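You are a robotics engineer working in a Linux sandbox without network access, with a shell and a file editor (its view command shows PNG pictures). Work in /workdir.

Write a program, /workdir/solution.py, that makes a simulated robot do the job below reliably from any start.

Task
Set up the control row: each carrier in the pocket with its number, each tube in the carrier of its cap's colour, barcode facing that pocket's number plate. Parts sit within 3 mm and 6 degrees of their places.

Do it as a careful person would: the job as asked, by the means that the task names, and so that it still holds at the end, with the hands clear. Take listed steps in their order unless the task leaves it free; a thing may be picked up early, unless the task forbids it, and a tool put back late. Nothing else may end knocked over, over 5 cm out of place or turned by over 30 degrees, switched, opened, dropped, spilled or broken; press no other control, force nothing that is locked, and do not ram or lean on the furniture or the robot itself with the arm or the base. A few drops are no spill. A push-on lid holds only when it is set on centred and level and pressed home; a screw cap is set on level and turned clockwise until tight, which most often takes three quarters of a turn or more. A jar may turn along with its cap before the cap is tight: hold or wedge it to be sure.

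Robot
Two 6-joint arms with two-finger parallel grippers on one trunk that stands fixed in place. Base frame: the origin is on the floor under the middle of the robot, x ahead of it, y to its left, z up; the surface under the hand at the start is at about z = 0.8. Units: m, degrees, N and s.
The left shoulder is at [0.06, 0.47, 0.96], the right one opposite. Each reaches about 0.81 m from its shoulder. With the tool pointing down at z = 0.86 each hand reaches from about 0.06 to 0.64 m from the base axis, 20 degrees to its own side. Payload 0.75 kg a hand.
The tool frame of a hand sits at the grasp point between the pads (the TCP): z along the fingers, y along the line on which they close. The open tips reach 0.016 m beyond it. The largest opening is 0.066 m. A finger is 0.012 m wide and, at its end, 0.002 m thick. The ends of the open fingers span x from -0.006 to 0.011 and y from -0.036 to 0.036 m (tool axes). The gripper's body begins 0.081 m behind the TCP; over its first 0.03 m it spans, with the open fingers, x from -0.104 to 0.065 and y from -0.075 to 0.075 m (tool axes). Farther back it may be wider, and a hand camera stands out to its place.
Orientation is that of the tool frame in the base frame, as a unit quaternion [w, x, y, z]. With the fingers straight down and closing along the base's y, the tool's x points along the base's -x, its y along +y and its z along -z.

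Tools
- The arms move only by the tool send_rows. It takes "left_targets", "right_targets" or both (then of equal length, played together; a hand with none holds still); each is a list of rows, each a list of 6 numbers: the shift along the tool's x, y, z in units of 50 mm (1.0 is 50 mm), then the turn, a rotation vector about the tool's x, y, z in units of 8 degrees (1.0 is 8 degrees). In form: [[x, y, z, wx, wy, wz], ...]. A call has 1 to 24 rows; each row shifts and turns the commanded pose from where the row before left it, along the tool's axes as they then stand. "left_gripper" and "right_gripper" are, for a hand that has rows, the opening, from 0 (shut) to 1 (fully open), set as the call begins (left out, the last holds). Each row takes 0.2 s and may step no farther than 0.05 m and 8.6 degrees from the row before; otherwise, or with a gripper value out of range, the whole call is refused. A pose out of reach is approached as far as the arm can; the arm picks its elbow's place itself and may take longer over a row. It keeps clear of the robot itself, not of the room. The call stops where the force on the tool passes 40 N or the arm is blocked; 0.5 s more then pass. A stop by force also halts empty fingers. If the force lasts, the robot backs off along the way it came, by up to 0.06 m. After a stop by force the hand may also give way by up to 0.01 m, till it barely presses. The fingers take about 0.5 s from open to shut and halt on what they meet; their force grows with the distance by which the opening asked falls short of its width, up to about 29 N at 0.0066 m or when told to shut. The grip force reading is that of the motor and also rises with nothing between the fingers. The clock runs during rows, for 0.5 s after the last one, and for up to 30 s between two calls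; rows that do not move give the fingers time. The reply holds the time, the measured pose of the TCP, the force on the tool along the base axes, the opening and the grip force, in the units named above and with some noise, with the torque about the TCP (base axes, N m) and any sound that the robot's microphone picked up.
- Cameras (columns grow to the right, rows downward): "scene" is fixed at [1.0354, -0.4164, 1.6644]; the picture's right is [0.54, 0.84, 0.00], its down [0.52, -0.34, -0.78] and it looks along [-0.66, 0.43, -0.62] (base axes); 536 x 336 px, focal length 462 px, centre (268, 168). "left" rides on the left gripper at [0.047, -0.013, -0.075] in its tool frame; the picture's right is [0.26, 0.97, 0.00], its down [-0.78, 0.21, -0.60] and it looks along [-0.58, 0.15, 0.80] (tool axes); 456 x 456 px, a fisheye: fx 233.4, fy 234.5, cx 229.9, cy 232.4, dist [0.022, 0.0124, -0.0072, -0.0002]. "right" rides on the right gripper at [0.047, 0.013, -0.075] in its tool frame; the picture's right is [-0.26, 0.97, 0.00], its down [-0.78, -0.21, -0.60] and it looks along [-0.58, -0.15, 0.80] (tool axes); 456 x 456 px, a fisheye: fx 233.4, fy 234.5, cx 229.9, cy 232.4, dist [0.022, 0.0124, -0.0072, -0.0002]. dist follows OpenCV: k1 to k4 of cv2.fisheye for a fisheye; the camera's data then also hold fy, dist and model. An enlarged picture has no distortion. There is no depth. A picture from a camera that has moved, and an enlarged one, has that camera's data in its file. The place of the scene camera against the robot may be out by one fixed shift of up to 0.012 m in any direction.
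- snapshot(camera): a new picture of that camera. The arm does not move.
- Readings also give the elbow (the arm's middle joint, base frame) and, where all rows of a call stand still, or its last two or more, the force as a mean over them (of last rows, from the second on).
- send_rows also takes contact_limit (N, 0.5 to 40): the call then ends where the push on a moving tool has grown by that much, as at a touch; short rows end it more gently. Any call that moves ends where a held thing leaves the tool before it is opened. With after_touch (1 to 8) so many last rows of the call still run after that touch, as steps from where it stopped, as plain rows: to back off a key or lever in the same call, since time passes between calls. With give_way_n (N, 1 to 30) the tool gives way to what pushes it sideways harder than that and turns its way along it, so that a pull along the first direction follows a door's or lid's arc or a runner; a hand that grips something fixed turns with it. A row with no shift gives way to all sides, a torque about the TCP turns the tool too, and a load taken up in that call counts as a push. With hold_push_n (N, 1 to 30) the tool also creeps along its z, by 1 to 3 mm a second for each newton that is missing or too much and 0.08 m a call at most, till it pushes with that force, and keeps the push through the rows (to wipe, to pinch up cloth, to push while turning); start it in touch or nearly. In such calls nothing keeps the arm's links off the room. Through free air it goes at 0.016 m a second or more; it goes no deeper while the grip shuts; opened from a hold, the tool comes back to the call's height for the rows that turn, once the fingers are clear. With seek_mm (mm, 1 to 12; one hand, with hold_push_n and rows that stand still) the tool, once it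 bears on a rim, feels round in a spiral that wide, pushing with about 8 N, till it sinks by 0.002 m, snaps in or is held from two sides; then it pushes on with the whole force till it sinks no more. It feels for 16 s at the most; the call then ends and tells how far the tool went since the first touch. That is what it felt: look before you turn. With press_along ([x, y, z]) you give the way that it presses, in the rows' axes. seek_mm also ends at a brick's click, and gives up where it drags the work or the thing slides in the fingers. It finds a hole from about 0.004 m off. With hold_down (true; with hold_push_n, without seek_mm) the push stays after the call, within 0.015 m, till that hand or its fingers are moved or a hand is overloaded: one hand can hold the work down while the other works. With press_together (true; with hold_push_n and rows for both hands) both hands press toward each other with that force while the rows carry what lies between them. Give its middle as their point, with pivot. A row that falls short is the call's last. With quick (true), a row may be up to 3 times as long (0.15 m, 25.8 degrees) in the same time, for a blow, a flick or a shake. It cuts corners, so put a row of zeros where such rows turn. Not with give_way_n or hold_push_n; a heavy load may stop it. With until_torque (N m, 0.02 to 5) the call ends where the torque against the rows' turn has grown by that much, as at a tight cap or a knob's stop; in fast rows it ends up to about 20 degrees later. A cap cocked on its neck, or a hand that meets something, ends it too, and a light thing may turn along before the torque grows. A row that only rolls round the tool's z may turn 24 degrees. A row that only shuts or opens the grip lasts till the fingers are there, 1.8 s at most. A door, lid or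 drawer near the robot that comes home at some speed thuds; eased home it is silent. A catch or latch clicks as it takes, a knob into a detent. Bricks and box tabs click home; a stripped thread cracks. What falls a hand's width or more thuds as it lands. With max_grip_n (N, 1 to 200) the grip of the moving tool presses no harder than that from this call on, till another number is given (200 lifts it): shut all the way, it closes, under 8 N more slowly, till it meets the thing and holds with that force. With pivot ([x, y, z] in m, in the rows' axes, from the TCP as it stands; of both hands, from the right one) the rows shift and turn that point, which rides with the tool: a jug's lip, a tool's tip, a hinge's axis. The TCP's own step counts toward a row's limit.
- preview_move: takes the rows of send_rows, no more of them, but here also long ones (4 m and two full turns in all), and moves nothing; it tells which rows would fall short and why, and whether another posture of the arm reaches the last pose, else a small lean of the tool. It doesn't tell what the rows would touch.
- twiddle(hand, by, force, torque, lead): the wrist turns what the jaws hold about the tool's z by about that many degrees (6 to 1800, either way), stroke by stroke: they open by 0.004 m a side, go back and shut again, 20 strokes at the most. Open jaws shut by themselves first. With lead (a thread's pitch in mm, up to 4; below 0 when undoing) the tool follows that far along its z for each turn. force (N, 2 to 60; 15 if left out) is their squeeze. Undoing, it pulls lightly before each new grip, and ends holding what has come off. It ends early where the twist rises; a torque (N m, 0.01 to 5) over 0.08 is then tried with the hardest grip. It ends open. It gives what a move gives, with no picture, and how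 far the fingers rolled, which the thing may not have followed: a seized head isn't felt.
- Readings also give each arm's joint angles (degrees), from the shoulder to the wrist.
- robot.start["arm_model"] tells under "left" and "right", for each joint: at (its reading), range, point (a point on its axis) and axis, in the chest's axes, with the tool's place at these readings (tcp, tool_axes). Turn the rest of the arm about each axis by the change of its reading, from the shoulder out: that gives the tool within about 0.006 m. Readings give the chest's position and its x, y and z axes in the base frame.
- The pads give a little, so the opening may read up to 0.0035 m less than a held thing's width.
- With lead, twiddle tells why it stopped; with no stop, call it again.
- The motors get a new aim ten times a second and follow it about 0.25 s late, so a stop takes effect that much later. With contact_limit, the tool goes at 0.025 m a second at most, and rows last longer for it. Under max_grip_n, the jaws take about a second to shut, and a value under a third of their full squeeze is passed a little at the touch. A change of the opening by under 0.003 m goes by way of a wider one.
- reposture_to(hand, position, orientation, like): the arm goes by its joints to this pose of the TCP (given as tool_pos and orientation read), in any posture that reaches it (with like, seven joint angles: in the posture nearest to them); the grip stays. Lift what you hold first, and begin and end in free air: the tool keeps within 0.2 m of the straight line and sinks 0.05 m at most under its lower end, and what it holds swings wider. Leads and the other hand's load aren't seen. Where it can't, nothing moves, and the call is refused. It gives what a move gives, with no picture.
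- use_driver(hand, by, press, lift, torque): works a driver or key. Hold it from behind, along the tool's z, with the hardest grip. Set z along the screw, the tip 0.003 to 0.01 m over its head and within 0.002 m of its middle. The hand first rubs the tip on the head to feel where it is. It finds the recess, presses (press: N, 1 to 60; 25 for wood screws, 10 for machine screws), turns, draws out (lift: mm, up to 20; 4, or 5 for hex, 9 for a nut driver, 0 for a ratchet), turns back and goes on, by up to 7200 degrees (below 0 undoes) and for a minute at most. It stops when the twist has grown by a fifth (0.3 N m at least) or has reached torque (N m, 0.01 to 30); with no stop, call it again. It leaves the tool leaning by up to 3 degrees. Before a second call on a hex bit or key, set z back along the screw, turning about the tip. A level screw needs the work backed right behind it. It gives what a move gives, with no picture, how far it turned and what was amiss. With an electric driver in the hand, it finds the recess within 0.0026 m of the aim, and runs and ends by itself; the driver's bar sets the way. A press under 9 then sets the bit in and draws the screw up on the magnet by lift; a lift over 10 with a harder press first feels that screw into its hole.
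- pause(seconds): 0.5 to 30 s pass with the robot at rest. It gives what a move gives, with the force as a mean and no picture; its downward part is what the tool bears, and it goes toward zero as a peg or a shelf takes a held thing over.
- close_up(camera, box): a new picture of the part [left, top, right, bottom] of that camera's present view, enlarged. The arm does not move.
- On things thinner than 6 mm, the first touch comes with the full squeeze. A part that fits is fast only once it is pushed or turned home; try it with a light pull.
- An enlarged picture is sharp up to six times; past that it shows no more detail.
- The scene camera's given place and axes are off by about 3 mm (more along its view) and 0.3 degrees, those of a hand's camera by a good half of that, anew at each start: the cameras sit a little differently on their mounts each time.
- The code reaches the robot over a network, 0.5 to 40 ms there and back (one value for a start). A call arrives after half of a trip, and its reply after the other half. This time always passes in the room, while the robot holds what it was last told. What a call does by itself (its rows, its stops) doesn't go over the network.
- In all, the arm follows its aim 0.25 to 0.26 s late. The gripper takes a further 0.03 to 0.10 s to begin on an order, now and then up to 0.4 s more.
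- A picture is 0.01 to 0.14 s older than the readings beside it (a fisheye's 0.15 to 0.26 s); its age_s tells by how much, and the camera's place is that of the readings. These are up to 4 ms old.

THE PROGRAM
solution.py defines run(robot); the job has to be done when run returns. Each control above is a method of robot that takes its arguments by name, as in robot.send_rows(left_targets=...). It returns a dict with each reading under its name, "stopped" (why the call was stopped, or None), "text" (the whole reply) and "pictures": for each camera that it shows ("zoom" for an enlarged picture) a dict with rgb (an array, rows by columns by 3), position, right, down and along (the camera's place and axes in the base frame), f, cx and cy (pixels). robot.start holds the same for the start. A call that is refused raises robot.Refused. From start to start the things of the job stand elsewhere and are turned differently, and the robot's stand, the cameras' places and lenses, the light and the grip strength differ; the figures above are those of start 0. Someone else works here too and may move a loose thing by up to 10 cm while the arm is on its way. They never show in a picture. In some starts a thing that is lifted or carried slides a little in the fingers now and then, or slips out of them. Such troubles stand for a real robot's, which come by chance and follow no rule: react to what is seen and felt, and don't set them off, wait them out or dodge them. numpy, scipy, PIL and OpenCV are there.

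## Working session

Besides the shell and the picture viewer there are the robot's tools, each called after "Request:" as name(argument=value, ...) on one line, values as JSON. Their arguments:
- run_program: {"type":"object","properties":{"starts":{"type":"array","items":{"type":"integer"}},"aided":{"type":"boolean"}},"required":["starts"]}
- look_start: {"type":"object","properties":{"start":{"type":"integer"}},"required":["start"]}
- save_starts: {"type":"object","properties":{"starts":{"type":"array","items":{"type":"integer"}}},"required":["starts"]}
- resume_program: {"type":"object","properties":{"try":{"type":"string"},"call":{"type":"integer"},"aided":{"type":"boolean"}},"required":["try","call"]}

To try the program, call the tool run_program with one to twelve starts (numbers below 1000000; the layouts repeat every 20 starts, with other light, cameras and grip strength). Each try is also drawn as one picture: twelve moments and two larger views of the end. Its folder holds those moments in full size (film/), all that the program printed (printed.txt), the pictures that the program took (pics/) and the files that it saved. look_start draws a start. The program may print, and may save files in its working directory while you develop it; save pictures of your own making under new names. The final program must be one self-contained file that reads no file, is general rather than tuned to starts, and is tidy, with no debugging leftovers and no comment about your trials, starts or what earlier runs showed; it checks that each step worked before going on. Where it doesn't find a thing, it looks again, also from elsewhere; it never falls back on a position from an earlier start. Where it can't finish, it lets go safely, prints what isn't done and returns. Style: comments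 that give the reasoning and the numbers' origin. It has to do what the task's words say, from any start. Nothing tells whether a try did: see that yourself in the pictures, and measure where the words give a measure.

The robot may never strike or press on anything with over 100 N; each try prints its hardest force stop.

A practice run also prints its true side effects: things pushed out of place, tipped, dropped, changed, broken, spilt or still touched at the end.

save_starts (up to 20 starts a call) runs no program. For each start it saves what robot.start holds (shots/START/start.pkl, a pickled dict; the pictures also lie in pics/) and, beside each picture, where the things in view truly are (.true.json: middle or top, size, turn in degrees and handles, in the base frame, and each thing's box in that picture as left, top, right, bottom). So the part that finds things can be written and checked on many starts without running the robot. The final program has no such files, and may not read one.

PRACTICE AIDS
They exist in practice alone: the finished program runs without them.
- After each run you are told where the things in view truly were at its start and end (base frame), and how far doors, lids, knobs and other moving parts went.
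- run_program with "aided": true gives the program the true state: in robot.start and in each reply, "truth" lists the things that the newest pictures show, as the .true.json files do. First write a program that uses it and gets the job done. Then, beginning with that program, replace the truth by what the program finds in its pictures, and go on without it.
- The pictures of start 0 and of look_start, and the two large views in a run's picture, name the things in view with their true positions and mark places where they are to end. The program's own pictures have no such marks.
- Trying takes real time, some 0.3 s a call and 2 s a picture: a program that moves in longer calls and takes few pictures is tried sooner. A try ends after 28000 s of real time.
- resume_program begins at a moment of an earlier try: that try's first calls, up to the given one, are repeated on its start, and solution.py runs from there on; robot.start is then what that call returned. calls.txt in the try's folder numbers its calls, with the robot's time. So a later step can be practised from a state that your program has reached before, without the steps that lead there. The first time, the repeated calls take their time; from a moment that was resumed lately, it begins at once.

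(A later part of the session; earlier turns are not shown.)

```bash
cd /workdir && cat src/e_arm.py src/g_plan.py
```

```text
# ---------------------------------------------------------------- an arm

class Arm:
    """One arm: its kinematics, what the pictures tell about its errors, and moves that allow for friction.

    The errors are the state of a Kalman filter: six joint offsets, which explain all but 0.5 mm and
    0.12 degrees, the base's place against the row, and a rest that fades as the hand travels.
    """
    JOINT_DOUBT = np.array([1.2, 1.0, 1.0, 3.0, 2.0, 3.0])
    BASE_DOUBT = np.array([11.0, 11.0, 3.0, 0.1, 0.1, 0.5])    # the scene camera's place may be out by 12 mm
    LOCAL_DOUBT = np.array([0.8, 0.8, 0.8, 0.18, 0.18, 0.18])
    # A joint rests this far short of its aim after a move up and after a move down its scale. The shoulder's
    # figure holds the arm's weight. They change with posture, so each move corrects them.
    LAG = np.array([[0.17, -0.1, -0.1, 0.2, 0.12, 0.1], [-0.17, -1.6, -0.75, -0.2, -0.2, -0.1]])
    JUMP = np.array([0.08, 0.15, 0.15, 0.1, 0.1, 0.1])         # scatter of a joint that breaks loose
    SUBSETS = np.array(list(itertools.product((False, True), repeat=6)))
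    STRAIGHT = 606.0        # shoulder to wrist, by two links of about the same length
    REACH = 596.0
    HAND = 200.0            # wrist to TCP
    PACE = 28.0             # mm a row in free air

    def __init__(self, robot, side):
        self.robot, self.side = robot, side
        model = robot.start["arm_model"][side]
        chest = given_pose(robot.start["chest axes"], robot.start["chest position"])
        self.used = [j for j, (low, high) in enumerate(model["range"]) if low < high]
        self.range = np.array(model["range"])[self.used].T
        self.points = apply(chest, 1000 * np.array(model["point"]))[self.used]
        self.axes = unit(np.array(model["axis"])[self.used] @ chest[:3, :3].T)
        self.zero = self.joints = np.array(model["at"])[self.used]
        self.zero_pose = chest @ given_pose(model["tool_axes"], model["tcp"])
        self.base = pose(position=(0, 0, -TABLE))
        self.errors = np.zeros(18)
        self.cover = np.diag(np.r_[self.JOINT_DOUBT, self.BASE_DOUBT, self.LOCAL_DOUBT] ** 2)
        self.lag = self.LAG.copy()
        self.held = self.hold = None        # the part in the hand, and its pose in the tool frame
        self.parked, self.failures = True, []       # whether it is out of the way; poses at which it had trouble
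        self.read(robot.start)
        self.aim, self.shut = self.joints.copy(), False
        # The camera's pose in the tool frame: as the robot has it, and as the fingers in its pictures have it.
        self.given_mount = np.linalg.inv(self.reading) @ View(robot.start["pictures"][side]).frame
        self.mount, self.mount_shifts = self.given_mount, []

    def forward(self, joints):
        """The TCP's pose in the base frame, and its change per degree of each joint."""
        frame, points, axes = np.eye(4), [], []
        for point, axis, rotation in zip(self.points, self.axes, turn(self.axes * (joints - self.zero)[:, None])):
            points.append(apply(frame, point))
            axes.append(frame[:3, :3] @ axis)
            frame = frame @ pose(rotation, point - rotation @ point)
        frame = frame @ self.zero_pose
        return frame, np.c_[np.radians(np.cross(axes, frame[:3, 3] - np.array(points))), axes].T

    def predict(self, joints):
        """The same in the row's frame, with the errors as far as they are known."""
        frame, jacobian = self.forward(joints + self.errors[:6])
        base = motion(self.errors[6:12], np.zeros(3)) @ self.base
        return moved(base @ frame, self.errors[12:]), np.kron(np.eye(2), base[:3, :3]) @ jacobian

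    @staticmethod
    def solve(model, target, joints):
        """The joint angles, near those given, at which the model gives the target; None out of reach."""
        for _ in range(40):
            frame, jacobian = model(joints)
            step = np.linalg.lstsq(jacobian, gap(frame, target), rcond=None)[0]
            joints = joints + step * min(1.0, 12.0 / (abs(step).max() + 1e-9))
            if abs(step).max() < 0.05:
                return joints
        return None

    @property
    def tool(self):
        return self.predict(self.joints)[0]

    @property
    def shoulder(self):
        return apply(motion(self.errors[6:12], np.zeros(3)) @ self.base, self.points[1])

    def strain(self, tools):
        """For an array of TCP poses: the wrist's distance from the shoulder, and the least turn that a joint has left."""
        wrist = tools[..., :3, 3] - self.HAND * tools[..., :3, 2] - self.shoulder
        stretch = np.linalg.norm(wrist, axis=-1)
        climb, bend = np.arcsin(wrist[..., 2] / stretch), np.arccos(np.minimum(stretch / self.STRAIGHT, 1))
        forearm = unit(wrist * [1, 1, 0]) * np.cos(climb - bend)[..., None] + UP * np.sin(climb - bend)[..., None]
        pitch = angle_between(forearm, tools[..., :3, 2])
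        hinge = np.cross(forearm, tools[..., :3, 2])
        roll = np.maximum(angle_between(hinge, np.cross(UP, wrist)), angle_between(hinge, tools[..., :3, 1]))
        shoulder = 78.7 - np.degrees(climb + bend)      # at its zero, the upper arm leans forward by 11.3 degrees
        _, most_shoulder, _, _, most_pitch, most_roll = self.range[1]
        # A nearly straight wrist counts as an end, since its two rolls would whirl round there.
        return stretch, np.min([most_shoulder - shoulder + 6, most_pitch - pitch, pitch - 15, most_roll - roll], 0)

    def straight(self, start, target, nod=0.0):
        """Poses on the straight way, tilted back by nod in its middle. The hand turns round the front, as its roll ends behind."""
        def heading(tool):
            outward = bearing(tool[:3, 3] - self.shoulder)
            return outward + wrap(heading_of(tool) - outward)

        swing, shift = heading(target) - heading(start), target[:3, 3] - start[:3, 3]
        rest = turn_of(turn(-swing * UP) @ target[:3, :3] @ start[:3, :3].T)
        shares = np.linspace(0, 1, 33)[:, None]
        rotations = turn(shares * swing * UP) @ turn(shares * rest) @ start[:3, :3] @ turn(np.sin(np.pi * shares) * [0, nod, 0])
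        return np.array([pose(rotation, start[:3, 3] + share * shift) for rotation, share in zip(rotations, shares)])

    def skin(self):
        """Points on the hand and on what it holds, in the tool frame."""
        points = hand_points(self.opening, self.mount[:3, 3])
        return np.vstack([points, apply(self.hold, self.held.skin())]) if self.held else points

    def play(self):
        """The slack of the held part: it slides between the pads and swings about their line, but does little else."""
        jaws, axis = self.tool[:3, 1], self.held.axis
        axes = np.kron(np.eye(2), np.c_[np.cross(jaws, axis), jaws, axis])
        return axes @ np.diag([2.0, 1.2, 2.5, 1.8, 4.5, 0.01]) ** 2 @ axes.T

    def sensitivity(self):
        frame, jacobian = self.predict(self.joints)
        return np.hstack([jacobian, lever(frame[:3, 3]), np.eye(6)])

    def doubt(self):
        """Covariance of the TCP's pose."""
        sensitivity = self.sensitivity()
        return sensitivity @ self.cover @ sensitivity.T

    def learn(self, seen, seen_cover):
        """Take over a pose that was fitted to a picture with doubt() as its prior."""
        before = self.doubt()
        gain = self.cover @ self.sensitivity().T @ np.linalg.inv(before)
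        for _ in range(2):
            self.errors = self.errors + gain @ gap(self.tool, seen)
        self.cover = self.cover - gain @ (before - seen_cover) @ gain.T
        self.carry_along()

    def carry_along(self):
        if self.held is not None:
            self.held.frame = self.tool @ self.hold

    def read(self, reply):
        side = self.side
        w, x, y, z = reply[side + "_orientation"]
        self.opening = 1000 * reply[side + "_grip_width"]
        self.force = np.array(reply[side + "_force"])
        self.update(pose(Rotation.from_quat([x, y, z, w]).as_matrix(), 1000 * np.array(reply[side + "_tool_pos"])),
                    np.array(reply[side + "_joint angles"])[self.used])

    def update(self, reading, coarse):
        """Take in a reading of the TCP, which is finer than those of the joints."""
        self.reading = reading
        joints = self.solve(self.forward, reading, coarse)
        joints = coarse if joints is None else joints
        keep = min(0.95, np.exp(-np.linalg.norm(joints - self.joints) / 20))
        fade = np.r_[np.ones(12), np.full(6, keep)]
        self.errors = self.errors * fade
        self.cover = self.cover * np.outer(fade, fade) + np.diag((1 - fade ** 2) * np.r_[np.zeros(12), self.LOCAL_DOUBT ** 2])
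        self.joints = joints
        self.carry_along()

    def view(self):
        """A new picture from the hand, placed by what is known so far."""
        view = View(self.robot.snapshot(camera=self.side)["pictures"][self.side], opening=self.opening)
        self.update(view.frame @ np.linalg.inv(self.given_mount), self.joints)
        if self.held is None and len(self.mount_shifts) < 3:
            view.frame = self.given_mount
            fingers = Fingers(np.eye(4), self.opening)
            refine(view, [fingers], FIXED, {fingers: slack(3, 3, 3)}, radii=(12, 8, 4, 2, 1.5))
            note("fingers", self.side, fingers.foot, fingers.support)  #D
            if fingers.support > 0.7:
                self.mount_shifts.append(-fingers.foot)
                self.mount = pose(position=np.median(self.mount_shifts, 0)) @ self.given_mount
        view.tool, view.frame = self.tool, self.tool @ self.mount
        return view

    def send(self, aims, **options):
        """Command these joint angles one after the other, as rows of the tool."""
        rows, at = [], self.forward(self.aim)[0]
        for aim in aims:
            step = gap(at, self.forward(aim)[0])
            count = int(max(np.linalg.norm(step[:3]) / 48, np.linalg.norm(step[3:]) / 8.3)) + 1     # a row's limits
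            for _ in range(count):
                rows.append([*(step[:3] @ at[:3, :3] / count / 50), *(step[3:] @ at[:3, :3] / count / 8)])
                at = moved(at, step / count)
        for first in range(0, len(rows), 24):
            chunk = np.array(rows[first:first + 24]).tolist()
            reply = self.robot.send_rows(**{self.side + "_targets": chunk}, **options)
            self.read(reply)
            if reply["stopped"]:
                self.aim = self.joints.copy()       # a stop leaves the command where the arm is
                raise Trouble(f"the {self.side} arm was stopped: {reply['stopped']}")
        self.aim = aims[-1]
        if abs(self.aim - self.joints).max() > 8:
            # Rows count from the command, so no more of them can be sent till it is known again.
            self.reposture(raised(self.reading, 20), self.joints)
            raise Trouble(f"the {self.side} arm did not follow")

    def choose(self, change, point):
        """The least set of joints that makes this change at the point, and how far each is to go.

        A joint that sticks cannot be moved by a hair, and the first three have long levers. So small
        errors are left to the wrist, at the price of a little lean.
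        """
        frame, jacobian = self.predict(self.joints + change)
        effect = np.array([1, 1, 0.7, 0.7, 0.7, 0.7])[:, None] * (lever(frame[:3, :3] @ point) @ jacobian)
        wanted, scatter = effect @ change, ((effect * self.JUMP) ** 2).sum(0)
        steps = [np.linalg.lstsq(effect * subset, wanted, rcond=None)[0] * subset for subset in self.SUBSETS]
        return min(steps, key=lambda step: ((wanted - effect @ step) ** 2).sum() + scatter @ (step != 0))

    def go(self, target, point=GRIP, pace=PACE, free=True):
        """Move the TCP straight to the target, pace mm a row."""
        self.follow(paced(self.straight(self.tool, target), pace), point, free)

    def joint_route(self, tools):
        """The joints' angles from here through these poses; None if a joint would reach its end or whirl round."""
        route = [self.joints]
        for tool in tools:
            joints = self.solve(self.predict, tool, route[-1])
            if joints is None or abs(joints - route[-1]).max() > 45 or (joints < self.range[0] + 2).any() or (joints > self.range[1] - 2).any():
                return None
            route.append(joints)
        return np.array(route)

    def follow(self, tools, point=GRIP, free=True):
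        """Take the TCP through these poses, a row for each. In touch (not free) the lags aren't corrected."""
        target = tools[-1]  #D
        route = self.joint_route(tools)
        if route is None:
            raise Trouble(f"the {self.side} arm does not reach there")
        end = self.joints + self.choose(route[-1] - self.joints, point)
        whole = gap(self.tool, target)  #D
        at, aim, aims, ways = self.joints, self.aim, [], np.full(6, -1)
        for joints in route[1:] + np.linspace(0, end - route[-1], len(route))[1:]:
            moves = abs(joints - at) > 0.03
            ways = np.where(moves, joints < at, ways)
            at = np.where(moves, joints, at)
            aim = np.where(moves, at + self.lag[ways, range(6)], aim)
            aims.append(aim)
        self.send(aims + [aim])         # a still row, as a picture shows the hand a quarter second ago
        if free:
            # Most of a miss is sag, which is the same both ways; the shoulder's friction grows with it, too.
            share = np.where(ways == [[0], [1]], 1.0, [1, 0.4, 0.8, 1, 1, 1]) * (ways >= 0)
            self.lag = self.LAG + np.clip(self.lag - self.LAG + 0.5 * share * (end - self.joints), -1.5, 1.5)
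        note("go", self.side, "by", whole, "miss", self.miss(target, point), "dq", end - self.joints, "lag", self.aim - self.joints, "F", self.force)  #D

    def miss(self, target, point=GRIP):
        """What is left to go for this point of the tool frame, and what is left to turn."""
        tool = self.tool
        return np.r_[apply(target, point) - apply(tool, point), gap(tool, target)[3:]]

    def settle(self, target, point=GRIP, within=1.0, tries=6):
        """Go to the target and correct until the point is there; tells whether it got there."""
        for _ in range(tries):
            miss = self.miss(target, point)
            if max(np.hypot(*miss[:2]), abs(miss[2]) / 2, np.linalg.norm(miss[3:]) / 2) < within:
                return True
            self.go(target, point)
        return False

    def grips(self, part):
        """Whether the jaws stand at this part's width; the pads give by up to 3.5 mm."""
        return part.WAIST - 4.5 < self.opening < part.WIDTH + 1.5

    def set_jaws(self, opening):
        self.shut = opening == 0
        self.send([self.aim] * 3, **{self.side + "_gripper": float(np.clip(opening / FULL_OPENING, 0, 1))})

    def rest_pose(self, base=None):
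        """Up and out to the arm's own side, clear of the other arm and of the scene camera's view."""
        return (self.base if base is None else base) @ pose(tool_axes(0, 0), (280, np.sign(self.points[1, 1]) * 430, 1060))

    def reposture(self, target, near):
        """Go to a pose in the base frame by the joints, which also tells exactly where the command stands."""
        self.aim = self.solve(self.forward, target, near)
        like = np.zeros(7)
        like[self.used] = self.aim
        x, y, z, w = Rotation.from_matrix(target[:3, :3]).as_quat().tolist()
        self.read(self.robot.reposture_to(hand=self.side, position=(target[:3, 3] / 1000).tolist(), orientation=[w, x, y, z],
                                          like=like.tolist()))

    def park(self):
        self.reposture(self.rest_pose(np.eye(4)), self.zero)

# ---------------------------------------------------------------- choosing poses and ways

TILTS = np.arange(-48, 67, 6)
HEADINGS = np.arange(-180, 180, 5)
TURNS = np.array([[tool_axes(heading, tilt) for heading in HEADINGS] for tilt in TILTS])
SIGHT = np.array([0.0, 0.0, 150.0])     # in the tool frame: a thing here shows from the side, clear of the fingers
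TRAVEL_MARGIN = 13.0                    # a long move may end 5 mm off, and bow by as much
LEEWAY = 7.0                            # how much higher than its middle a lying part may be taken
BOWS = [np.zeros(3)] + [outward(angle) * size for size in (25, 50, 85, 130) for angle in range(0, 360, 45)]


class Transfer:
    """A way to bring a part to the pose of goal, which is another part of its kind.

    It is gripped at height along its axis, with the tool at this tilt and at the heading first. It is set down at
    the heading second.
    """

    def __init__(self, cost, arm, part, goal, height, tilt, first, second):
        self.cost, self.arm, self.part, self.goal = cost, arm, part, goal
        self.height, self.tilt, self.first, self.second = height, tilt, first, second


def seated(part, seat):
    return type(part)(part.colour, pose(position=seat.floor), seat)


def placed(part, place, axis=UP):
    """The part as it would rest on the table with its axis this way, and its grip point over the place."""
    goal = type(part)(part.colour, pose(aligning(UP, axis), place - part.GRIP_HEIGHT * axis))
    goal.frame = raised(goal.frame, -goal.bottom)
    return goal


def tool_pose(point, heading, tilt, anchor=GRIP):
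    """The tool's pose that puts the anchor, a point of the tool frame, at this point."""
    axes = tool_axes(heading, tilt)
    return pose(axes, point - axes @ anchor)


def open_width(part):
    return part.WIDTH + 13      # a move ends up to 3 mm off, and the pictures may be out by as much


def pose_costs(arm, point, anchor, best_tilt, opening, obstacles, wanted=True):
    """What speaks against putting the anchor at the point, for each tilt and heading; infinite if it can't be done."""
    tools = np.tile(np.eye(4), (2, *TURNS.shape[:2], 1, 1))
    tools[..., :3, :3], tools[..., :3, 3] = TURNS, point - TURNS @ anchor
    tools[1, ..., 2, 3] += 70       # on the way in and out
    stretch, spare = arm.strain(tools)
    tools, stretch, spare = tools[0], stretch.max(0), spare.min(0)
    hand, room = hand_points(opening, arm.mount[:3, 3]), np.zeros(stretch.shape)
    possible = (stretch < arm.REACH - 6) & (spare > 9) & wanted
    room[possible] = [obstacles.clearance(apply(tool, hand)) for tool in tools[possible]]
    sideways = wrap(HEADINGS - bearing(point - arm.shoulder))
    # A nearly straight arm moves coarsely, and a tilt lets the camera see the part's side.
    costs = (((TILTS[:, None] - best_tilt) / 20) ** 2 + (sideways / 80) ** 2
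             + (np.maximum(stretch - 535, 0) / 24) ** 2 + (np.maximum(13 - room, 0) / 5) ** 2)
    for failed in arm.failures:     # what has gone wrong once is tried in another way
        unlike = ((tools[..., :3, :3] - failed[:3, :3]) ** 2).sum((-1, -2)) / 0.5 ** 2
        costs += 4 * np.exp(-unlike - ((tools[..., :3, 3] - failed[:3, 3]) ** 2).sum(-1) / 60 ** 2)
    return np.where(room > 3.5, costs, np.inf)


def plan_look(station, arms, place, sideways):
    """An arm and a pose for a look at a place, from its shoulder's side or that many degrees round from there."""
    point, obstacles = np.array([*place[:2], 20.0]), station.obstacles()
    costs = np.array([pose_costs(arm, point, SIGHT, 18, arm.opening, obstacles, (TILTS[:, None] >= 0) & (HEADINGS % 10 == 0))
                      + (wrap(HEADINGS - 0.6 * bearing(point - arm.shoulder) - sideways) / 25) ** 2 + 1.5 * arm.parked
                      for arm in arms])
    k, i, j = np.unravel_index(costs.argmin(), costs.shape)
    return (arms[k], tool_pose(point, HEADINGS[j], TILTS[i], SIGHT)) if np.isfinite(costs.min()) else None


def grip_costs(arm, part, height, obstacles, wanted):
    """The costs of the poses that hold the part where it is. The jaws must close square across its axis."""
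    skew = abs(outward(HEADINGS + 90) @ part.axis) / np.sin(np.radians(7))
    point, best_tilt = part.foot + height * part.axis + part.fallen * LEEWAY * UP, 0 if part.fallen else part.BEST_TILT
    return pose_costs(arm, point, GRIP, best_tilt, open_width(part), obstacles, wanted & (skew < 1.3)) + part.fallen * skew ** 2


def plan_transfer(station, arms, part, goal, swivel=None):
    """The best way to bring a part to the goal, turned about the vertical by swivel if that is given."""
    obstacles, best = station.obstacles(part), None
    # The tool keeps its angle to the part. So it tilts by as much as the part's lean along the heading changes.
    before, after = (np.degrees(np.arctan2(outward(HEADINGS) @ end.axis, end.axis[2])) for end in (part, goal))
    rows = np.arange(len(TILTS))
    later = rows[:, None, None] + np.round((before[:, None] - after) / (TILTS[1] - TILTS[0])).astype(int)
    change = wrap(HEADINGS - HEADINGS[:, None])
    if swivel is None:
        turning = (change / 150) ** 2
    else:
        # What is left of the turn takes another transfer. A barcode should face the camera on the way in.
        left = abs(wrap(change - swivel))
        turning = np.where(left <= 2.5, 0, 12 + left / 8) + (HEADINGS / 50) ** 4
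    for height, arm in itertools.product((part.GRIP_HEIGHT, *(part.SPARE_GRIPS if part.fallen else ())), arms):
        if best and best.height != height:
            break
        if arm.held is part:
            unlike = ((TURNS - arm.tool[:3, :3]) ** 2).sum((-1, -2))
            first, height = np.where(unlike == unlike.min(), 0, np.inf), (apply(arm.tool, GRIP) - part.foot) @ part.axis
        else:
            wanted = np.isin(later, rows).any(2) & ((TILTS[:, None] >= -12) | part.fallen)     # else the camera sees no side
            first = grip_costs(arm, part, height, obstacles, wanted)
        second = grip_costs(arm, goal, height, obstacles, np.isin(rows, later[np.isfinite(first)])[:, None])
        second = np.where(np.isin(later, rows), second[np.clip(later, 0, rows[-1]), np.arange(len(HEADINGS))], np.inf)
        costs = first[:, :, None] + second + turning + 2 * arm.parked + abs(height - part.GRIP_HEIGHT) / 5
        i, j, k = np.unravel_index(costs.argmin(), costs.shape)
        if costs[i, j, k] < (best.cost if best else np.inf):
            best = Transfer(costs[i, j, k], arm, part, goal, height, TILTS[i], HEADINGS[j], HEADINGS[k])
    return best


def free_places(station, part, room=58):
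    """Places on the bare table in front of the row, with room for the hand."""
    places = np.array(list(itertools.product(range(-185, -84, 20), range(-300, 221, 20), [0.0])))
    others = [other.foot[:2] for other in station.cups + station.loose if other is not part]
    return places[np.linalg.norm(places[:, None, :2] - np.array(others), axis=2).min(1) > room]


def cheapest(plans):
    return min(filter(None, plans), key=lambda plan: plan.cost, default=None)


def stops(station, part):
    """Where a part could be put down on its way, to be taken anew. Both arms reach the middle of the table best."""
    shoulders = np.array([arm.shoulder for arm in station.arms])
    places = sorted((place for place in free_places(station, part) if np.hypot(*(place - part.foot)[:2]) > 25),
                    key=lambda place: np.linalg.norm(shoulders - place, axis=1).max())
    if isinstance(part, Carrier):
        yield from (placed(part, place) for place in places[:4])
    elif part.fallen:
        yield from (seated(part, cup) for cup in station.seats(part) if cup in station.cups)
    if part.fallen:         # it can also be laid down so that it points in a handier way
        obstacles = station.obstacles(part)
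        for place, angle in itertools.product(places[:30:6], range(0, 360, 30)):
            goal = placed(part, place, outward(angle))
            if goal.foot[0] > FRONT_EDGE + 40 and obstacles.clearance(apply(goal.frame, goal.skin()) + 3 * UP) > 2:
                yield goal


def plan_relay(station, arms, part, goal):
    """For a part that no one grip can bring all the way: the first leg."""
    plans = []
    for stop in stops(station, part):
        second = plan_transfer(station, station.arms, stop, goal)
        first = second and plan_transfer(station, arms, part, stop)
        if first:
            first.cost += second.cost + 5
            plans.append(first)
    return cheapest(plans)


def best_detour(arm, straight, obstacles):
    """The cost and the poses of the best way that is bowed sideways from this one, and raised over what is in it.

    A load is kept low and back from the table's edge, so that it would not come to harm if it slipped.
    """
    clouds = np.array([apply(tool, arm.skin()) for tool in straight])
    phase = np.linspace(0, np.pi, len(straight))[:, None]
    across = unit(np.cross(UP, straight[-1, :3, 3] - straight[0, :3, 3]))
    best, least = None, np.inf
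    for bow, wave in itertools.product(BOWS, (0, -25, 25)):
        detour = np.sin(phase) ** 0.8 * bow + np.sin(2 * phase) * wave * across
        way = straight.copy()
        way[:, :3, 3] += detour
        lengths = way_lengths(way)
        if lengths[-1] >= least:
            continue
        rise, post = obstacles.passage(clouds + detour[:, None], TRAVEL_MARGIN)
        level = (way[:, 2, 3] + rise - abs(lengths - lengths[:, None])).max(1)      # slopes of 45 degrees
        level = np.minimum(np.maximum.accumulate(level), np.maximum.accumulate(level[::-1])[::-1])      # one hump
        lift, way[:, 2, 3] = level - way[:, 2, 3], level
        stretch, spare = arm.strain(way)
        cost = (way_lengths(way)[-1] + lift[0] + lift[-1] + 2 * (np.maximum(18 - post, 0) ** 2).mean()
                + 40 * (np.maximum(stretch - arm.REACH, 0) + np.maximum(6 - spare, 0)).max())
        if arm.held:
            cost += 3 * lift.mean() + 2 * np.maximum(FRONT_EDGE + 70 - way[:, 0, 3], 0).mean()
        if cost < least and post.min() > min(6, post[0], post[-1]) - 0.5 and post[-1] > 2:
            best, least = way, cost
    return least, best


def plan_route(arm, target, obstacles):
    """The poses that lead to the target: up if need be, across, and down.

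    Where the wrist would run into an end of its turn on the way, the hand nods to pass round that.
    """
    for nod in (0, 20, -20, 40, 60):
        cost, way = best_detour(arm, arm.straight(arm.tool, target, nod), obstacles)
        if way is not None:
            up, down = np.array([arm.tool, way[0]]), np.array([way[-1], target])
            tools = [tool for leg in (up, way, down) if leg is way or way_lengths(leg)[-1] > 0.5 for tool in paced(leg, arm.PACE)]
            note("route", arm.side, arm.tool[:3, 3], target[:3, 3], "nod", nod, "top", way[:, 2, 3].max(), "cost", cost)  #D
            if arm.joint_route(tools) is not None:
                return tools
    arm.failures.append(target)
    raise Trouble(f"the {arm.side} arm finds no way there")
```

```bash
cd /workdir && cat src/c_view.py src/d_find.py src/d_label.py
```

```text
# ---------------------------------------------------------------- pictures

FIXED = np.eye(6) * 1e-8        # the doubt of a camera that is not to move in a fit


class View:
    """A picture with its camera. For a hand's camera, tool is the TCP's pose, which moves with it."""

    def __init__(self, picture, tool=None, opening=0.0):
        self.rgb = np.asarray(picture["rgb"], np.float32)
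        self.frame = given_pose([picture["right"], picture["down"], picture["along"]], picture["position"])
        self.focal = np.array([picture["f"], picture.get("fy", picture["f"])])
        self.centre = np.array([picture["cx"], picture["cy"]])
        self.dist = picture["dist"] if picture.get("model") == "fisheye" else None
        self.size = np.array(self.rgb.shape[1::-1])
        self.tool, self.opening = tool, opening

    @property
    def eye(self):
        return self.frame[:3, 3]

    @property
    def anchor(self):
        """The pose that the camera's errors are counted at."""
        return self.frame if self.tool is None else self.tool

    def shift(self, change):
        self.frame = change @ self.frame
        if self.tool is not None:
            self.tool = change @ self.tool

    def project(self, points):
        local = (points - self.eye) @ self.frame[:3, :3]
        if self.dist is None:
            return self.centre + self.focal * local[..., :2] / np.maximum(local[..., 2:], 1.0)
        radius = np.hypot(local[..., :1], local[..., 1:2]) + 1e-9
        angle = np.arctan2(radius, local[..., 2:])
        bend = np.polyval([*self.dist[::-1], 1], np.minimum(angle, 1.5) ** 2)
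        return self.centre + self.focal * local[..., :2] * angle * bend / radius

    def inside(self, pixels, margin=3):
        result = ((pixels >= margin) & (pixels <= self.size - 1 - margin)).all(-1)
        if self.dist is not None:           # the fisheye's corners are black beyond 64 degrees
            result &= np.linalg.norm((pixels - self.centre) / self.focal, axis=-1) < 1.13
        return result

    def enlarged(self, robot, camera, points):
        """A close-up of these points from the same place, or None if too few of them are in the picture."""
        pixels = self.project(points)
        pixels = pixels[self.inside(pixels)]
        if len(pixels) < len(points) / 2:
            return None
        middle = (pixels.min(0) + pixels.max(0)) / 2
        half = np.maximum(np.ptp(pixels, axis=0) / 2, self.size / 12)       # it is sharp up to six times
        box = np.r_[np.maximum(middle - half, 0), np.minimum(middle + half, self.size)]
        view = View(robot.close_up(camera=camera, box=box.tolist())["pictures"]["zoom"], self.tool, self.opening)
        view.frame = self.frame
        return view

    def sample(self, pixels, image=None):
        flat = np.asarray(pixels, np.float32).reshape(-1, 2)
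        padded = np.resize(flat, (len(flat) // 256 + 1, 256, 2))      # remap wants a picture's shape
        values = cv2.remap(self.rgb if image is None else image, padded, None, cv2.INTER_LINEAR,
                           borderMode=cv2.BORDER_REPLICATE)
        return values.reshape(-1, *values.shape[2:])[:len(flat)].reshape(pixels.shape[:-1] + values.shape[2:])

    def hidden(self, points, parts, owners=None, margin=1.0, fingers=True):
        """Which points lie behind a part or a finger. A part hides its own points with a negative margin."""
        result = np.zeros(len(points), bool)
        for index, part in enumerate(parts):
            start, end = (apply(np.linalg.inv(part.frame), p) for p in (points, self.eye))
            ray = end - start
            grow = margin if owners is None else np.where(owners == index, -0.6, margin)
            rise = np.where(abs(ray[:, 2]) < 1e-6, 1e-6, ray[:, 2])
            nearest = -(start[:, :2] * ray[:, :2]).sum(1) / ((ray[:, :2] ** 2).sum(1) + 1e-9)
            for inner, outer, low, high in part.solids:
                a, b = np.sort(np.clip([(low - grow - start[:, 2]) / rise, (high + grow - start[:, 2]) / rise], 0, 1), 0)
                reach = np.linalg.norm(start[:, :2] + ray[:, :2] * np.array([a, b, np.clip(nearest, a, b)])[..., None], axis=2)
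                result |= (b > a) & (reach[2] < outer + grow) & (reach[:2].max(0) > inner - grow)
        if fingers and self.tool is not None:
            start, end = (apply(np.linalg.inv(self.tool), p) for p in (points, self.eye))
            for side in (-1, 1):
                planes = ConvexHull(finger_corners(self.opening, side)).equations
                depth = start @ planes[:, :3].T + planes[:, 3] - 1.5        # the camera's mount is known to 1.5 mm
                rate = (end - start) @ planes[:, :3].T
                meets = -depth / np.where(abs(rate) < 1e-9, 1e-9, rate)
                enter = np.where(rate < 0, meets, 0).max(1, initial=0)
                result |= enter < np.where(rate >= 0, meets, 1).min(1, initial=1)
        return result


def edge_drop(difference, mixes):
    """How much each edge's mix falls, given the difference of the colours on its two sides."""
    drop = (difference * np.array(list(MIXES.values()), np.float32)[mixes]).sum(-1)
    return np.where(mixes == MIX_NAMES.index("any"), 0.6 * abs(drop), drop)


class Outline:
    """The edges of some parts that a view should show."""

    def __init__(self, view, parts, others=()):
        rows = [part.edges(view.eye) for part in parts]
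        owner = np.repeat(np.arange(len(parts)), [len(r) for r in rows])
        rows = np.vstack(rows)
        keep = view.inside(view.project(rows[:, :3]))
        keep[keep] = ~view.hidden(rows[keep, :3], [*parts, *others], owner[keep])
        rows, self.owner = rows[keep], owner[keep]
        self.view, self.points, self.mix = view, rows[:, :3], rows[:, 9].astype(int)
        self.pixels = view.project(self.points)
        along = view.project(self.points + 0.1 * rows[:, 3:6]) - self.pixels
        fall = view.project(self.points + 0.1 * rows[:, 6:9]) - self.pixels
        self.normal = unit(along[:, ::-1] * [1, -1])
        self.normal *= np.sign((self.normal * fall).sum(1, keepdims=True))

    def contrast(self, pixels, span, image=None):
        """How much each edge's mix falls across these pixels (leading axes are free)."""
        inner, outer = (self.view.sample(pixels + side * span * self.normal, image) for side in (-1, 1))
        return edge_drop(inner - outer, self.mix)

    def search(self, radius):
        """For each edge, how far along its normal the picture has it (pixels), and how strong it is there."""
        offsets = np.arange(-radius - 0.5, radius + 0.51, 0.5)
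        drop = self.contrast(self.pixels + offsets[:, None, None] * self.normal, 0.9)
        peak = (drop[1:-1] >= drop[:-2]) & (drop[1:-1] > drop[2:])
        nearness = np.exp(-0.5 * (offsets[1:-1, None] / radius) ** 2)
        best = np.where(peak, drop[1:-1] * nearness, 0).argmax(0)
        each = np.arange(len(best))
        before, top, after = (drop[best + k, each] for k in range(3))
        fine = 0.25 * (before - after) / np.minimum(before - 2 * top + after, -1e-3)
        return offsets[best + 1] + np.clip(fine, -0.5, 0.5), np.where(peak[best, each], top, 0)


def slack(sideways, up, lean, turn=0.01):
    """The covariance of a part's shift and turn, counted at its grip point."""
    return np.diag([sideways, sideways, up, lean, lean, turn]) ** 2


def rough_align(view, parts, doubt, others=()):
    """Move the camera within its doubt (a covariance) to where the parts' edges meet the most contrast."""
    outline = Outline(view, parts, others)
    if len(outline.points) < 20:
        return
    random = np.random.default_rng(0)
    centre, mean, cover = view.anchor[:3, 3], np.zeros(6), doubt
    for span in (6.0, 4.5, 3.5, 2.5, 2.0):
        image = cv2.GaussianBlur(view.rgb, (0, 0), span / 2.5)
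        steps = random.multivariate_normal(mean, cover, 400)
        points = (outline.points - centre - steps[:, None, :3]) @ turn(steps[:, 3:]) + centre
        score = np.tanh(outline.contrast(view.project(points), span / 1.5, image) / 50).sum(1)
        best = steps[np.argsort(2 * (steps @ np.linalg.inv(doubt) * steps).sum(1) - score)[:30]]
        mean, cover = best.mean(0), 1.5 * np.cov(best.T) + 0.08 ** 2 * doubt
    view.shift(motion(mean, centre))


def rough_place(view, part, doubt, others):
    """The same search for one part, before a known camera."""
    arm = lever(view.anchor[:3, 3] - part.grip_point)
    before = view.frame
    rough_align(view, [part], arm @ doubt @ arm.T, others)
    change = before @ np.linalg.inv(view.frame)
    view.shift(change)
    part.frame = change @ part.frame


def refine(view, parts, doubt, free, others=(), radii=(5, 3, 2, 1.5), prior=None):
    """Fit the camera and the free parts to the picture's edges, by robust least squares.

    doubt:  the covariance of the view's anchor about prior (about where it stands if left out).
    free:   for each part that may move, its slack.
    others: parts that only hide.
    Leaves in each part the share of its edges that were found; returns the anchor's new covariance.
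    """
    movers = [part for part in parts if part in free]
    belief = block_diag(np.linalg.inv(doubt), *(np.linalg.inv(free[part]) for part in movers))
    total = np.zeros(len(belief))
    total[:6] = gap(view.anchor if prior is None else prior, view.anchor)
    normal_matrix = belief
    for part in parts:
        part.count = part.support = 0
    for radius in radii:
        outline = Outline(view, parts, others)
        if len(outline.points) < 8:
            break
        offset, strength = outline.search(radius)
        points, centre = outline.points, view.anchor[:3, 3]
        slope = np.stack([((view.project(points + 0.05 * e) - outline.pixels) * outline.normal).sum(1) / 0.05
                          for e in np.eye(3)], 1)
        pivots = [part.grip_point for part in movers]
        blocks = [-np.c_[slope, np.radians(np.cross(points - centre, slope))]]
        for part, pivot in zip(movers, pivots):
            own = (outline.owner == parts.index(part))[:, None]
            blocks.append(np.c_[slope, np.radians(np.cross(points - pivot, slope))] * own)
        jacobian = np.hstack(blocks)
        trust = np.clip((strength - 5) / 25, 0, 1) / 0.6 ** 2         # a clear edge is good to 0.6 pixels
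        step = np.zeros(len(belief))
        for scale in np.geomspace(radius, max(0.45, radius / 5), 5):
            weight = trust / (1 + ((offset - jacobian @ step) / scale) ** 2) ** 2
            normal_matrix = jacobian.T @ (jacobian * weight[:, None]) + belief
            step = np.linalg.solve(normal_matrix, jacobian.T @ (weight * offset) - belief @ total)
        total += step
        for k, (part, pivot) in enumerate(zip(movers, pivots), 1):
            part.frame = motion(step[6 * k:6 * k + 6], pivot) @ part.frame
        view.shift(motion(step[:6], centre))
        found = (abs(offset - jacobian @ step) < 0.6 * radius) & (strength > 8)
        for index, part in enumerate(parts):
            own = outline.owner == index
            part.count, part.support = own.sum(), found[own].sum() / max(own.sum(), 1)
    return np.linalg.inv(normal_matrix)[:6, :6]


def refind(view, part, doubt, others):
    """Fit one part before a known camera: where it was and, unless it is plainly there, by ever wider searches.

    Tells whether it shows. If not, its frame stays as it was.
    """
    start, trials = part.frame, []
    for width in (0, 1, 2.5):
        part.frame = start
        if width:
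            rough_place(view, part, width ** 2 * doubt, others)
        refine(view, [part], FIXED, {part: max(width, 1) ** 2 * doubt}, others)
        trials.append((part.count * (part.support - 0.4) - width, part.count, part.support, part.frame))
        if part.support > 0.9:
            break
    _, part.count, part.support, frame = max(trials, key=lambda trial: trial[0])
    part.frame = frame if part.shows else start
    return part.shows


# ---------------------------------------------------------------- finding things

def plan_view(view, height, area, pitch):
    """The picture redrawn on a level plane as if from above, and that plane's points. Unseen ones are black."""
    xs, ys = np.meshgrid(np.arange(*area[0], pitch), np.arange(*area[1], pitch), indexing="ij")
    grid = np.dstack([xs, ys, np.full(xs.shape, height)])
    pixels = view.project(grid)
    return view.sample(pixels) * view.inside(pixels)[..., None], grid


def ring_mean(image, inner, outer, pitch, sector=None):
    """The mean over a ring round each point, or over one of the ring's eight sectors."""
    steps = np.arange(-int(outer / pitch), int(outer / pitch) + 1) * pitch
    x, y = np.meshgrid(steps, steps)
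    kernel = (np.hypot(x, y) >= inner) & (np.hypot(x, y) <= outer)
    if sector is not None:
        kernel &= abs(wrap(bearing([x, y]) - 45 * sector)) <= 22.5
    return cv2.filter2D(image, -1, (kernel / kernel.sum()).astype(np.float32))


def tint(rgb, colour):
    """How much of that colour there is, whatever the brightness."""
    return (rgb @ np.float32(MIXES[colour])) / (rgb.max(-1) + 25)


def colour_name(ratios):
    """The colour of some pixels, given as ratios to white; None if it is not plain."""
    red, green, blue = np.log(ratios).T
    hues = (red - green) + 1j * (blue - green)
    hue = hues[np.argsort(-abs(hues))[:len(hues) // 2]].mean()       # digits and blur only make it paler
    if abs(hue - 0.08j) < 0.28:         # the grey is a little blue
        return "grey"
    name = min(HUES, key=lambda colour: abs(wrap(np.angle(hue, deg=True) - HUES[colour])))
    return name if abs(hue) > 0.45 else None


def best_layout(marks, grid, yaws):
    """The level pose at which some marks, each a score map and a place in that pose, add up to the most."""
    pitch, best, layout = grid[1, 0, 0] - grid[0, 0, 0], -np.inf, None
    for yaw in yaws:
        shifts = [np.round(turn([0, 0, yaw])[:2, :2] @ place / pitch).astype(int) for _, place in marks]
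        score = sum(np.roll(image, -shift, (0, 1)) for (image, _), shift in zip(marks, shifts))
        if score.max() > best:
            best, layout = score.max(), pose(turn([0, 0, yaw]), grid.reshape(-1, 3)[score.argmax()] * [1, 1, 0])
    return layout


def find_row(view, doubt, pockets):
    """Find the five black rings with their coloured plates.

    The view comes in the frame of the table under the robot, and is left in the row's frame. Returns
    the change from the one to the other, or None if the row does not show.
    """
    pitch = 2.0
    rgb, grid = plan_view(view, 7.0, [(200, 800), (-400, 400)], pitch)
    light = np.log(rgb.mean(2) + 15)
    ring = np.clip(ring_mean(light, 0, 14, pitch) - ring_mean(light, 19, 26, pitch), 0, 0.7)
    marks = [(ring, POCKETS[colour]) for colour in COLOURS]
    marks += [(2.5 * np.clip(ring_mean(tint(rgb, colour), 0, 16, pitch), 0, 0.3), np.add(POCKETS[colour], [PLATE_X, 0]))
              for colour in COLOURS[:4]]
    change = np.linalg.inv(best_layout(marks, grid, range(-60, 61, 2)))      # the plates are on the robot's side
    view.shift(change)
    both, arm = np.kron(np.eye(2), change[:3, :3]), lever(view.anchor[:3, 3])
    doubt = both @ doubt @ both.T + arm @ np.diag([3, 3, 0, 0, 0, 1.5]) ** 2 @ arm.T      # the search's own steps
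    before = view.frame
    rough_align(view, pockets, doubt)
    refine(view, pockets, doubt, {})
    note("row", np.array([p.support for p in pockets]))  #D
    if sum(pocket.support > 0.45 for pocket in pockets) < 3:
        return None
    return pose(turn(UP * gap(before, view.frame)[5])) @ change


def wall_colours(view, part, radius, heights, others):
    """The picture's colours on the side of a part that faces the camera."""
    facing = bearing(apply(np.linalg.inv(part.frame), view.eye))
    points = apply(part.frame, radius * outward(facing + np.linspace(-60, 60, 25)) + heights[:, None, None] * UP).reshape(-1, 3)
    pixels = view.project(points)
    return view.sample(pixels)[view.inside(pixels) & ~view.hidden(points, [p for p in others if p is not part])]


def band_colour(view, carrier, others):
    """A carrier's colour, told against its own white; None where too little of the band shows."""
    sight = view.eye - carrier.foot - 35 * carrier.axis
    distance = np.linalg.norm(sight)
    slant = (np.linalg.norm(np.cross(sight, carrier.axis)) - 16.3) / distance
    band = wall_colours(view, carrier, 16.3, np.linspace(32, 39, 4), others)
    white = wall_colours(view, carrier, 16.3, np.linspace(18, 25, 4), others)
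    if 15 * slant * view.focal[0] / distance < 4.5 or min(len(band), len(white)) < 50:      # the band's height in pixels
        return None
    return colour_name((band + 8) / (np.percentile(white, 70, axis=0) + 8))


def cap_colour(view, tube):
    cap = apply(tube.frame, list(itertools.product((-3, 0, 3), (-3, 0, 3), (72, 75, 78))))
    return colour_name(view.sample(view.project(cap)) + 8)


def colour_of(view, part, others):
    return band_colour(view, part, others) if isinstance(part, Carrier) else cap_colour(view, part)


def fits(view, part, others, least, level=True):
    """Slide a newly found part to where its edges are, and tell whether that share of them is there."""
    refine(view, [part], FIXED, {part: slack(4, 0.01, 0.01) if level else slack(4, 5, 3)}, others=others, radii=(6, 3, 1.5))
    return part.count >= 24 and part.support >= least


def peaks(score, grid, least, count):
    """The points of a plan view at which a score stands out the most."""
    tops = (score == cv2.dilate(score, np.ones((11, 11)))) & (score > least)
    return grid[tops][np.argsort(-score[tops])[:count]]


def spot_carriers(view, known):
    """Upright carriers, other than the known parts: from above each is a white ring round a dark hole."""
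    pitch = 1.5
    rgb, grid = plan_view(view, 45.7, WORK_AREA, pitch)
    light = np.log(rgb[..., 1] + 15)
    sectors = np.sort([ring_mean(light, 10.5, 15, pitch, sector) for sector in range(8)], 0)
    score = sectors[2] - ring_mean(light, 0, 7, pitch)       # two sectors may be hidden
    found = []
    for top in peaks(score, grid, 0.35, 10):
        carrier = Carrier(None, pose(position=top * [1, 1, 0]))
        near = [part for part in [*known, *found] if np.hypot(*(part.foot - top)[:2]) < 22]
        beside = max(PLATE[0] - top[0], abs(top[1]) - PLATE[3]) > 17      # else it may stand on the plate or a ring
        if not near and fits(view, carrier, known, 0.76, beside) and carrier.foot[2] > -3:      # clutter reaches 0.68
            carrier.colour = band_colour(view, carrier, known)
            found.append(carrier)
    return found


def poses_round(view, part, spot, height):
    """Guesses for a part whose side shows at a spot, that far from its foot, with their scores.

    Every direction of its axis is tried. A roll about the line of sight leaves the same edges in view, so
    they are worked out once for each slant.
    """
    sight, image, guesses = unit(view.eye - spot), cv2.GaussianBlur(view.rgb, (0, 0), 1.2), []
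    rolls = turn(np.arange(0, 360, 8)[:, None] * sight).transpose(0, 2, 1)
    for slant in range(30, 151, 12):
        rotation = aligning(UP, sight) @ turn([0, slant, 0])
        part.frame = pose(rotation, spot - rotation @ [-0.4 * part.WIDTH, 0, height])
        rows = part.edges(view.eye)
        rows = rows[~view.hidden(rows[:, :3], [part], np.zeros(len(rows)), fingers=False)]
        across = unit(np.cross(rows[:, 3:6], sight))
        across *= 2.5 * np.sign((across * rows[:, 6:9]).sum(1, keepdims=True))
        # Each guess slides along the line of sight till it rests about as high as the row's plate.
        lowest = ((apply(part.frame, part.skin()) - spot) @ rolls)[..., 2].min(1)
        spots = spot + sight * (3 - lowest - spot[2])[:, None] / sight[2]
        inner, outer = (view.sample(view.project((rows[:, :3] + side * across - spot) @ rolls + spots[:, None]), image)
                        for side in (-1, 1))
        scores = np.tanh(edge_drop(inner - outer, rows[:, 9].astype(int)) / 40).mean(1)
        k = scores.argmax()
        guesses.append((scores[k], pose(rolls[k].T, spots[k]) @ pose(position=-spot) @ part.frame))
    return guesses


def spot_fallen(view, kind, colour, others):
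    """A part that has left the hand and may now lie, lean or stand anywhere, if it shows.

    The search starts from spots of its colour. Grey is too like the table, so there it starts from the white.
    """
    pitch, patch = 2.0, np.array(list(itertools.product((-1, 0, 1), (-1, 0, 1), [0])))
    rgb, grid = plan_view(view, kind.WIDTH, WORK_AREA, pitch)
    image, size = (rgb[..., 1] / 255, 10) if colour == "grey" else (tint(rgb, colour), 6)
    spots = peaks(ring_mean(image, 0, size, pitch) - ring_mean(image, 2.3 * size, 3.3 * size, pitch), grid, 0.06, 60)
    spots = spots[view.inside(view.project(spots), 12) & ~view.hidden(spots, others)
                  & (np.linalg.norm(spots - view.eye, axis=1) < 1.3 * view.focal[0])]       # at least 0.77 pixels a mm
    if colour == "grey":
        spots, height = [spot + 5 * step for spot in spots[:6] for step in patch], 16.0
    else:
        spots = [spot for spot in spots if colour_name(view.sample(view.project(spot + 3 * patch)) + 8) == colour][:12]
        height = kind.GRIP_HEIGHT
    guesses = [guess for spot in spots for guess in poses_round(view, kind(colour, None), spot, height)]
    parts = [kind(colour, frame) for _, frame in sorted(guesses, key=lambda guess: -guess[0])[:8]]
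    for part, g in zip(parts, sorted(guesses, key=lambda guess: -guess[0])): part.score = g[0]  #D
    parts = [part for part in parts if refind(view, part, slack(2.5, 4, 5), others) and -4 < part.bottom < 55
             and colour_of(view, part, others) == colour and abs(unit(view.eye - part.grip_point) @ part.axis) < 0.9]
    best = max(parts, key=lambda part: part.evidence, default=None)
    return best if best and best.evidence > 14 else None        # plates and digits reach 13


def spot_seated(view, kind, seat, others):
    """The carrier or tube that stands in a seat, if one shows."""
    part, others = kind(None, pose(turn(180 * UP), seat.floor), seat), [seat, *others]
    part.colour = colour_of(view, part, others)
    plain = part.colour in (COLOURS if kind is Carrier else HUES)
    return part if plain and fits(view, part, others, 0.7) else None


def spot_rack(view, others):
    """The tubes in the rack, found as coloured caps in a line; none if fewer than three are plain."""
    pitch = 1.5
    rgb, grid = plan_view(view, RACK_FLOOR + 72.5, WORK_AREA, pitch)        # the caps' middles
    spots = [cv2.GaussianBlur(image, (0, 0), 4.5 / pitch) - np.maximum(ring_mean(image, 14, 20, pitch), 0)
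             for image in (tint(rgb, colour) for colour in HUES)]
    caps = np.sqrt(np.clip(np.max(spots, 0), 0, 1))
    rack = best_layout([(caps, (0, y)) for y in CUPS], grid, range(-90, 90, 2))
    tubes = [tube for y in CUPS if (tube := spot_seated(view, Tube, Cup(apply(rack, [0, y, 0])), others))]
    for tube in tubes:
        tube.seat = Cup(tube.foot)
    return tubes if len({tube.colour for tube in tubes}) == len(tubes) >= 3 else []



def find_print(view, tube, others):
    """Where the label's middle is, as an angle round the tube, and whether its print shows at all.

    Along the tube, the bars change the brightness by about 0.8 (as a logarithm) within 0.75 mm, the text by
    half of that, and paper, glass and liquid by nearly nothing. That pattern is slid round the tube.
    """
    offsets = np.arange(-64.0, 65.0, 2.0)
    angles = bearing(apply(np.linalg.inv(tube.frame), view.eye)) + offsets
    heights = np.arange(tube.LOW + 4, tube.HIGH - 4, 0.25)
    points = apply(tube.frame, tube.RADIUS * outward(angles) + heights[:, None, None] * UP).reshape(-1, 3)
    pixels = view.project(points)
    shows = (view.inside(pixels) & ~view.hidden(points, [tube, *others], np.zeros(len(points)))).reshape(len(heights), -1)
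    light = np.log(view.sample(pixels)[:, :2].mean(1) + 10).reshape(len(heights), -1)
    pairs = shows[3:] & shows[:-3]
    stripes = (abs(light[3:] - light[:-3]) * pairs).sum(0) / np.maximum(pairs.sum(0), 1)
    weights = pairs.mean(0) * np.cos(np.radians(offsets))
    turns = angles[0] + np.arange(360.0)
    along = wrap(angles - turns[:, None])
    pattern = sum(level * np.clip(np.minimum(along - low, high - along) / 5 + 0.5, 0, 1)
                  for level, (low, high) in ((1.0, tube.BARS), (0.5, tube.TEXT)))
    depth = np.clip((pattern * stripes) @ weights / (pattern ** 2 @ weights + 1e-9), 0.4, 1.0)      # blur lowers it
    misfit = (stripes - 0.04 - depth[:, None] * pattern) ** 2 @ weights
    blank = (stripes - 0.04) ** 2 @ weights
    # Above the liquid, the print also shows from behind. So it takes a fair view of the whole to tell.
    if weights.sum() < 28 or unit(view.eye - tube.foot - 45 * tube.axis) @ tube.axis > 0.96:
        return None, False
    if misfit.min() > min(0.45 * blank, blank - 0.4):
        return wrap(angles.mean() + 180), False
    return wrap(turns[misfit.argmin()]), True
```

```bash
cd /workdir && cat p7.py logw.py devtail.py ed.py n.sh; ls runs
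```

```text
def probe(robot):
    rnd=np.random.default_rng(int(1e4*abs(robot.start['left_tool_pos'][0]))+SEED)
    todo={f"{c} tube" for c in rnd.choice(list(HUES),2,replace=False)}|{f"{rnd.choice(COLOURS)} carrier"}
    class J(Job):
        def travel(self,target):
            arm=self.arm
            if arm.held and str(arm.held) in todo:
                todo.remove(str(arm.held))
                way=plan_route(arm,target,self.station.obstacles(arm.held)); k=max(1,min(len(way)-1,int(rnd.uniform(.25,.85)*len(way))))
                arm.follow(way[:k]); note('DROP',arm.held,arm.held.foot)
                arm.set_jaws(arm.held.WIDTH+6); arm.set_jaws(0); arm.follow(way[k:])
            else: Job.travel(self,target)
    J(robot).run()
SEED=0
class Logged:
    def __init__(s,robot):
        s._r=robot; s.start=robot.start; s.Refused=robot.Refused; s.log=[('start',{},s._slim(robot.start))]
    def _slim(s,r): return {k:v for k,v in r.items() if k not in('pictures','text')}
    def __getattr__(s,n):
        f=getattr(s._r,n)
        def g(**kw):
            try: r=f(**kw)
            except s.Refused as e:
                s.log.append((n,kw,{'refused':str(e)})); raise
            s.log.append((n,kw,s._slim(r))); return r
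        return g
    def save(s):
        import pickle; pickle.dump(s.log,open('log.pkl','wb'))
np.set_printoptions(precision=1,suppress=True,linewidth=250,floatmode='fixed')
_notes=[];_robot=[None]
def note(*a):
    n=len(_robot[0].log)-1 if _robot[0] else 0
    _notes.append(f'{n} '+' '.join(f'{x:.2f}' if isinstance(x,float) else (np.array2string(x,precision=2) if isinstance(x,np.ndarray) and x.dtype.kind=='f' and abs(x).max(initial=0)<2 else str(x)) for x in a))
_keep={}
def keep(k,v): _keep.setdefault(k,[]).append(v)
_real=globals().get('run')
def run(robot):
    import pickle,traceback
    r=Logged(robot); _robot[0]=r; _notes.clear(); _keep.clear()
    try: (globals().get('probe') or _real)(r)
    except Exception: print(traceback.format_exc()[-900:])
    finally:
        r.save(); open('notes.txt','w').write('\n'.join(_notes)+'\n'); pickle.dump(_keep,open('keep.pkl','wb'))

_org=[None]
def check(station,part):
    L=_robot[0].log
    if 'truth' not in L[0][2] or not part.colour: return
    T={t['name']:t for t in L[0][2]['truth']}
    o=np.array(T['red capped control tube']['centre'])*1000+[150.6,97.7,0]; o[2]=800
    name=part.colour+(' banded carrier' if isinstance(part,Carrier) else ' capped control tube')
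    for t in L[-1][2].get('truth',[]):
        if t['name']==name:
            c=np.array(t['centre'])*1000-o; m=part.foot+part.axis*part.HEIGHT/2
            note('   truth',part,'at',c,'est-true',m-c,'tilt',t['tilt'],'est',part.lean,'yaw',t['yaw'],'label',wrap(t['yaw']-90.),'est',bearing(part.frame[:3,0]))

def keep_zoom(view,tube,others,held):
    yaw=[t['yaw'] for k in (-2,-1) for t in _robot[0].log[k][2].get('truth',[]) if t['name']==tube.colour+' capped control tube']
    d=dict(view.__dict__); d['rgb']=d['rgb'].astype(np.uint8)
    keep('zoom',(f"{len(_robot[0].log)-1} {'held' if held else 'rest'}",d,tube.colour,tube.frame,yaw[-1] if yaw else None,[(type(p).__name__,p.colour,p.frame) for p in others]))
def sub(f,a,b,n=1):
    f='/workdir/src/'+f if not f.startswith('/') else f
    t=open(f).read(); assert t.count(a)>=1,(f,a); assert n==0 or t.count(a)==n,(f,a,t.count(a)); open(f,'w').write(t.replace(a,b))
def between(f,a,b,new):
    """replace from a up to (not including) b; b=None -> to the end"""
    f='/workdir/src/'+f; t=open(f).read(); assert t.count(a)==1,(f,a,t.count(a)); i=t.index(a); j=len(t) if b is None else t.index(b,i+1)
    open(f,'w').write(t[:i]+new+t[j:])
#!/bin/bash
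# n.sh RUN [grep pattern] [from call] [to call]
d=$(ls -d /workdir/runs/*$1* | tail -1); uniq -c $d/printed.txt | tail -${P:-0}
grep -E "${2:-.}" $d/notes.txt | awk -v a=${3:-0} -v b=${4:-99999} '$1>=a && $1<=b' | sed 's/  */ /g; s/\[ /[/g' | cut -c1-${W:-190}
002_start1
003_start4
004_start13
004_start2
004_start5
004_start9
005_start4
006_start11
006_start6
006_start9
007_start2
008_start2
009_start2
010_start0
010_start10
010_start14
010_start17
010_start3
010_start7
011_start0
012_start1
012_start13
012_start7
013_start1
013_start2
013_start3
013_start4
013_start5
013_start6
014_start1
014_start2
014_start4
014_start7
015_start10
015_start2
015_start9
016_start10
016_start2
016_start9
017_start0
017_start11
017_start3
017_start5
018_start0
018_start11
018_start12
018_start15
018_start16
018_start8
019_start0
019_start12
019_start18
019_start19
019_start3
019_start8
```

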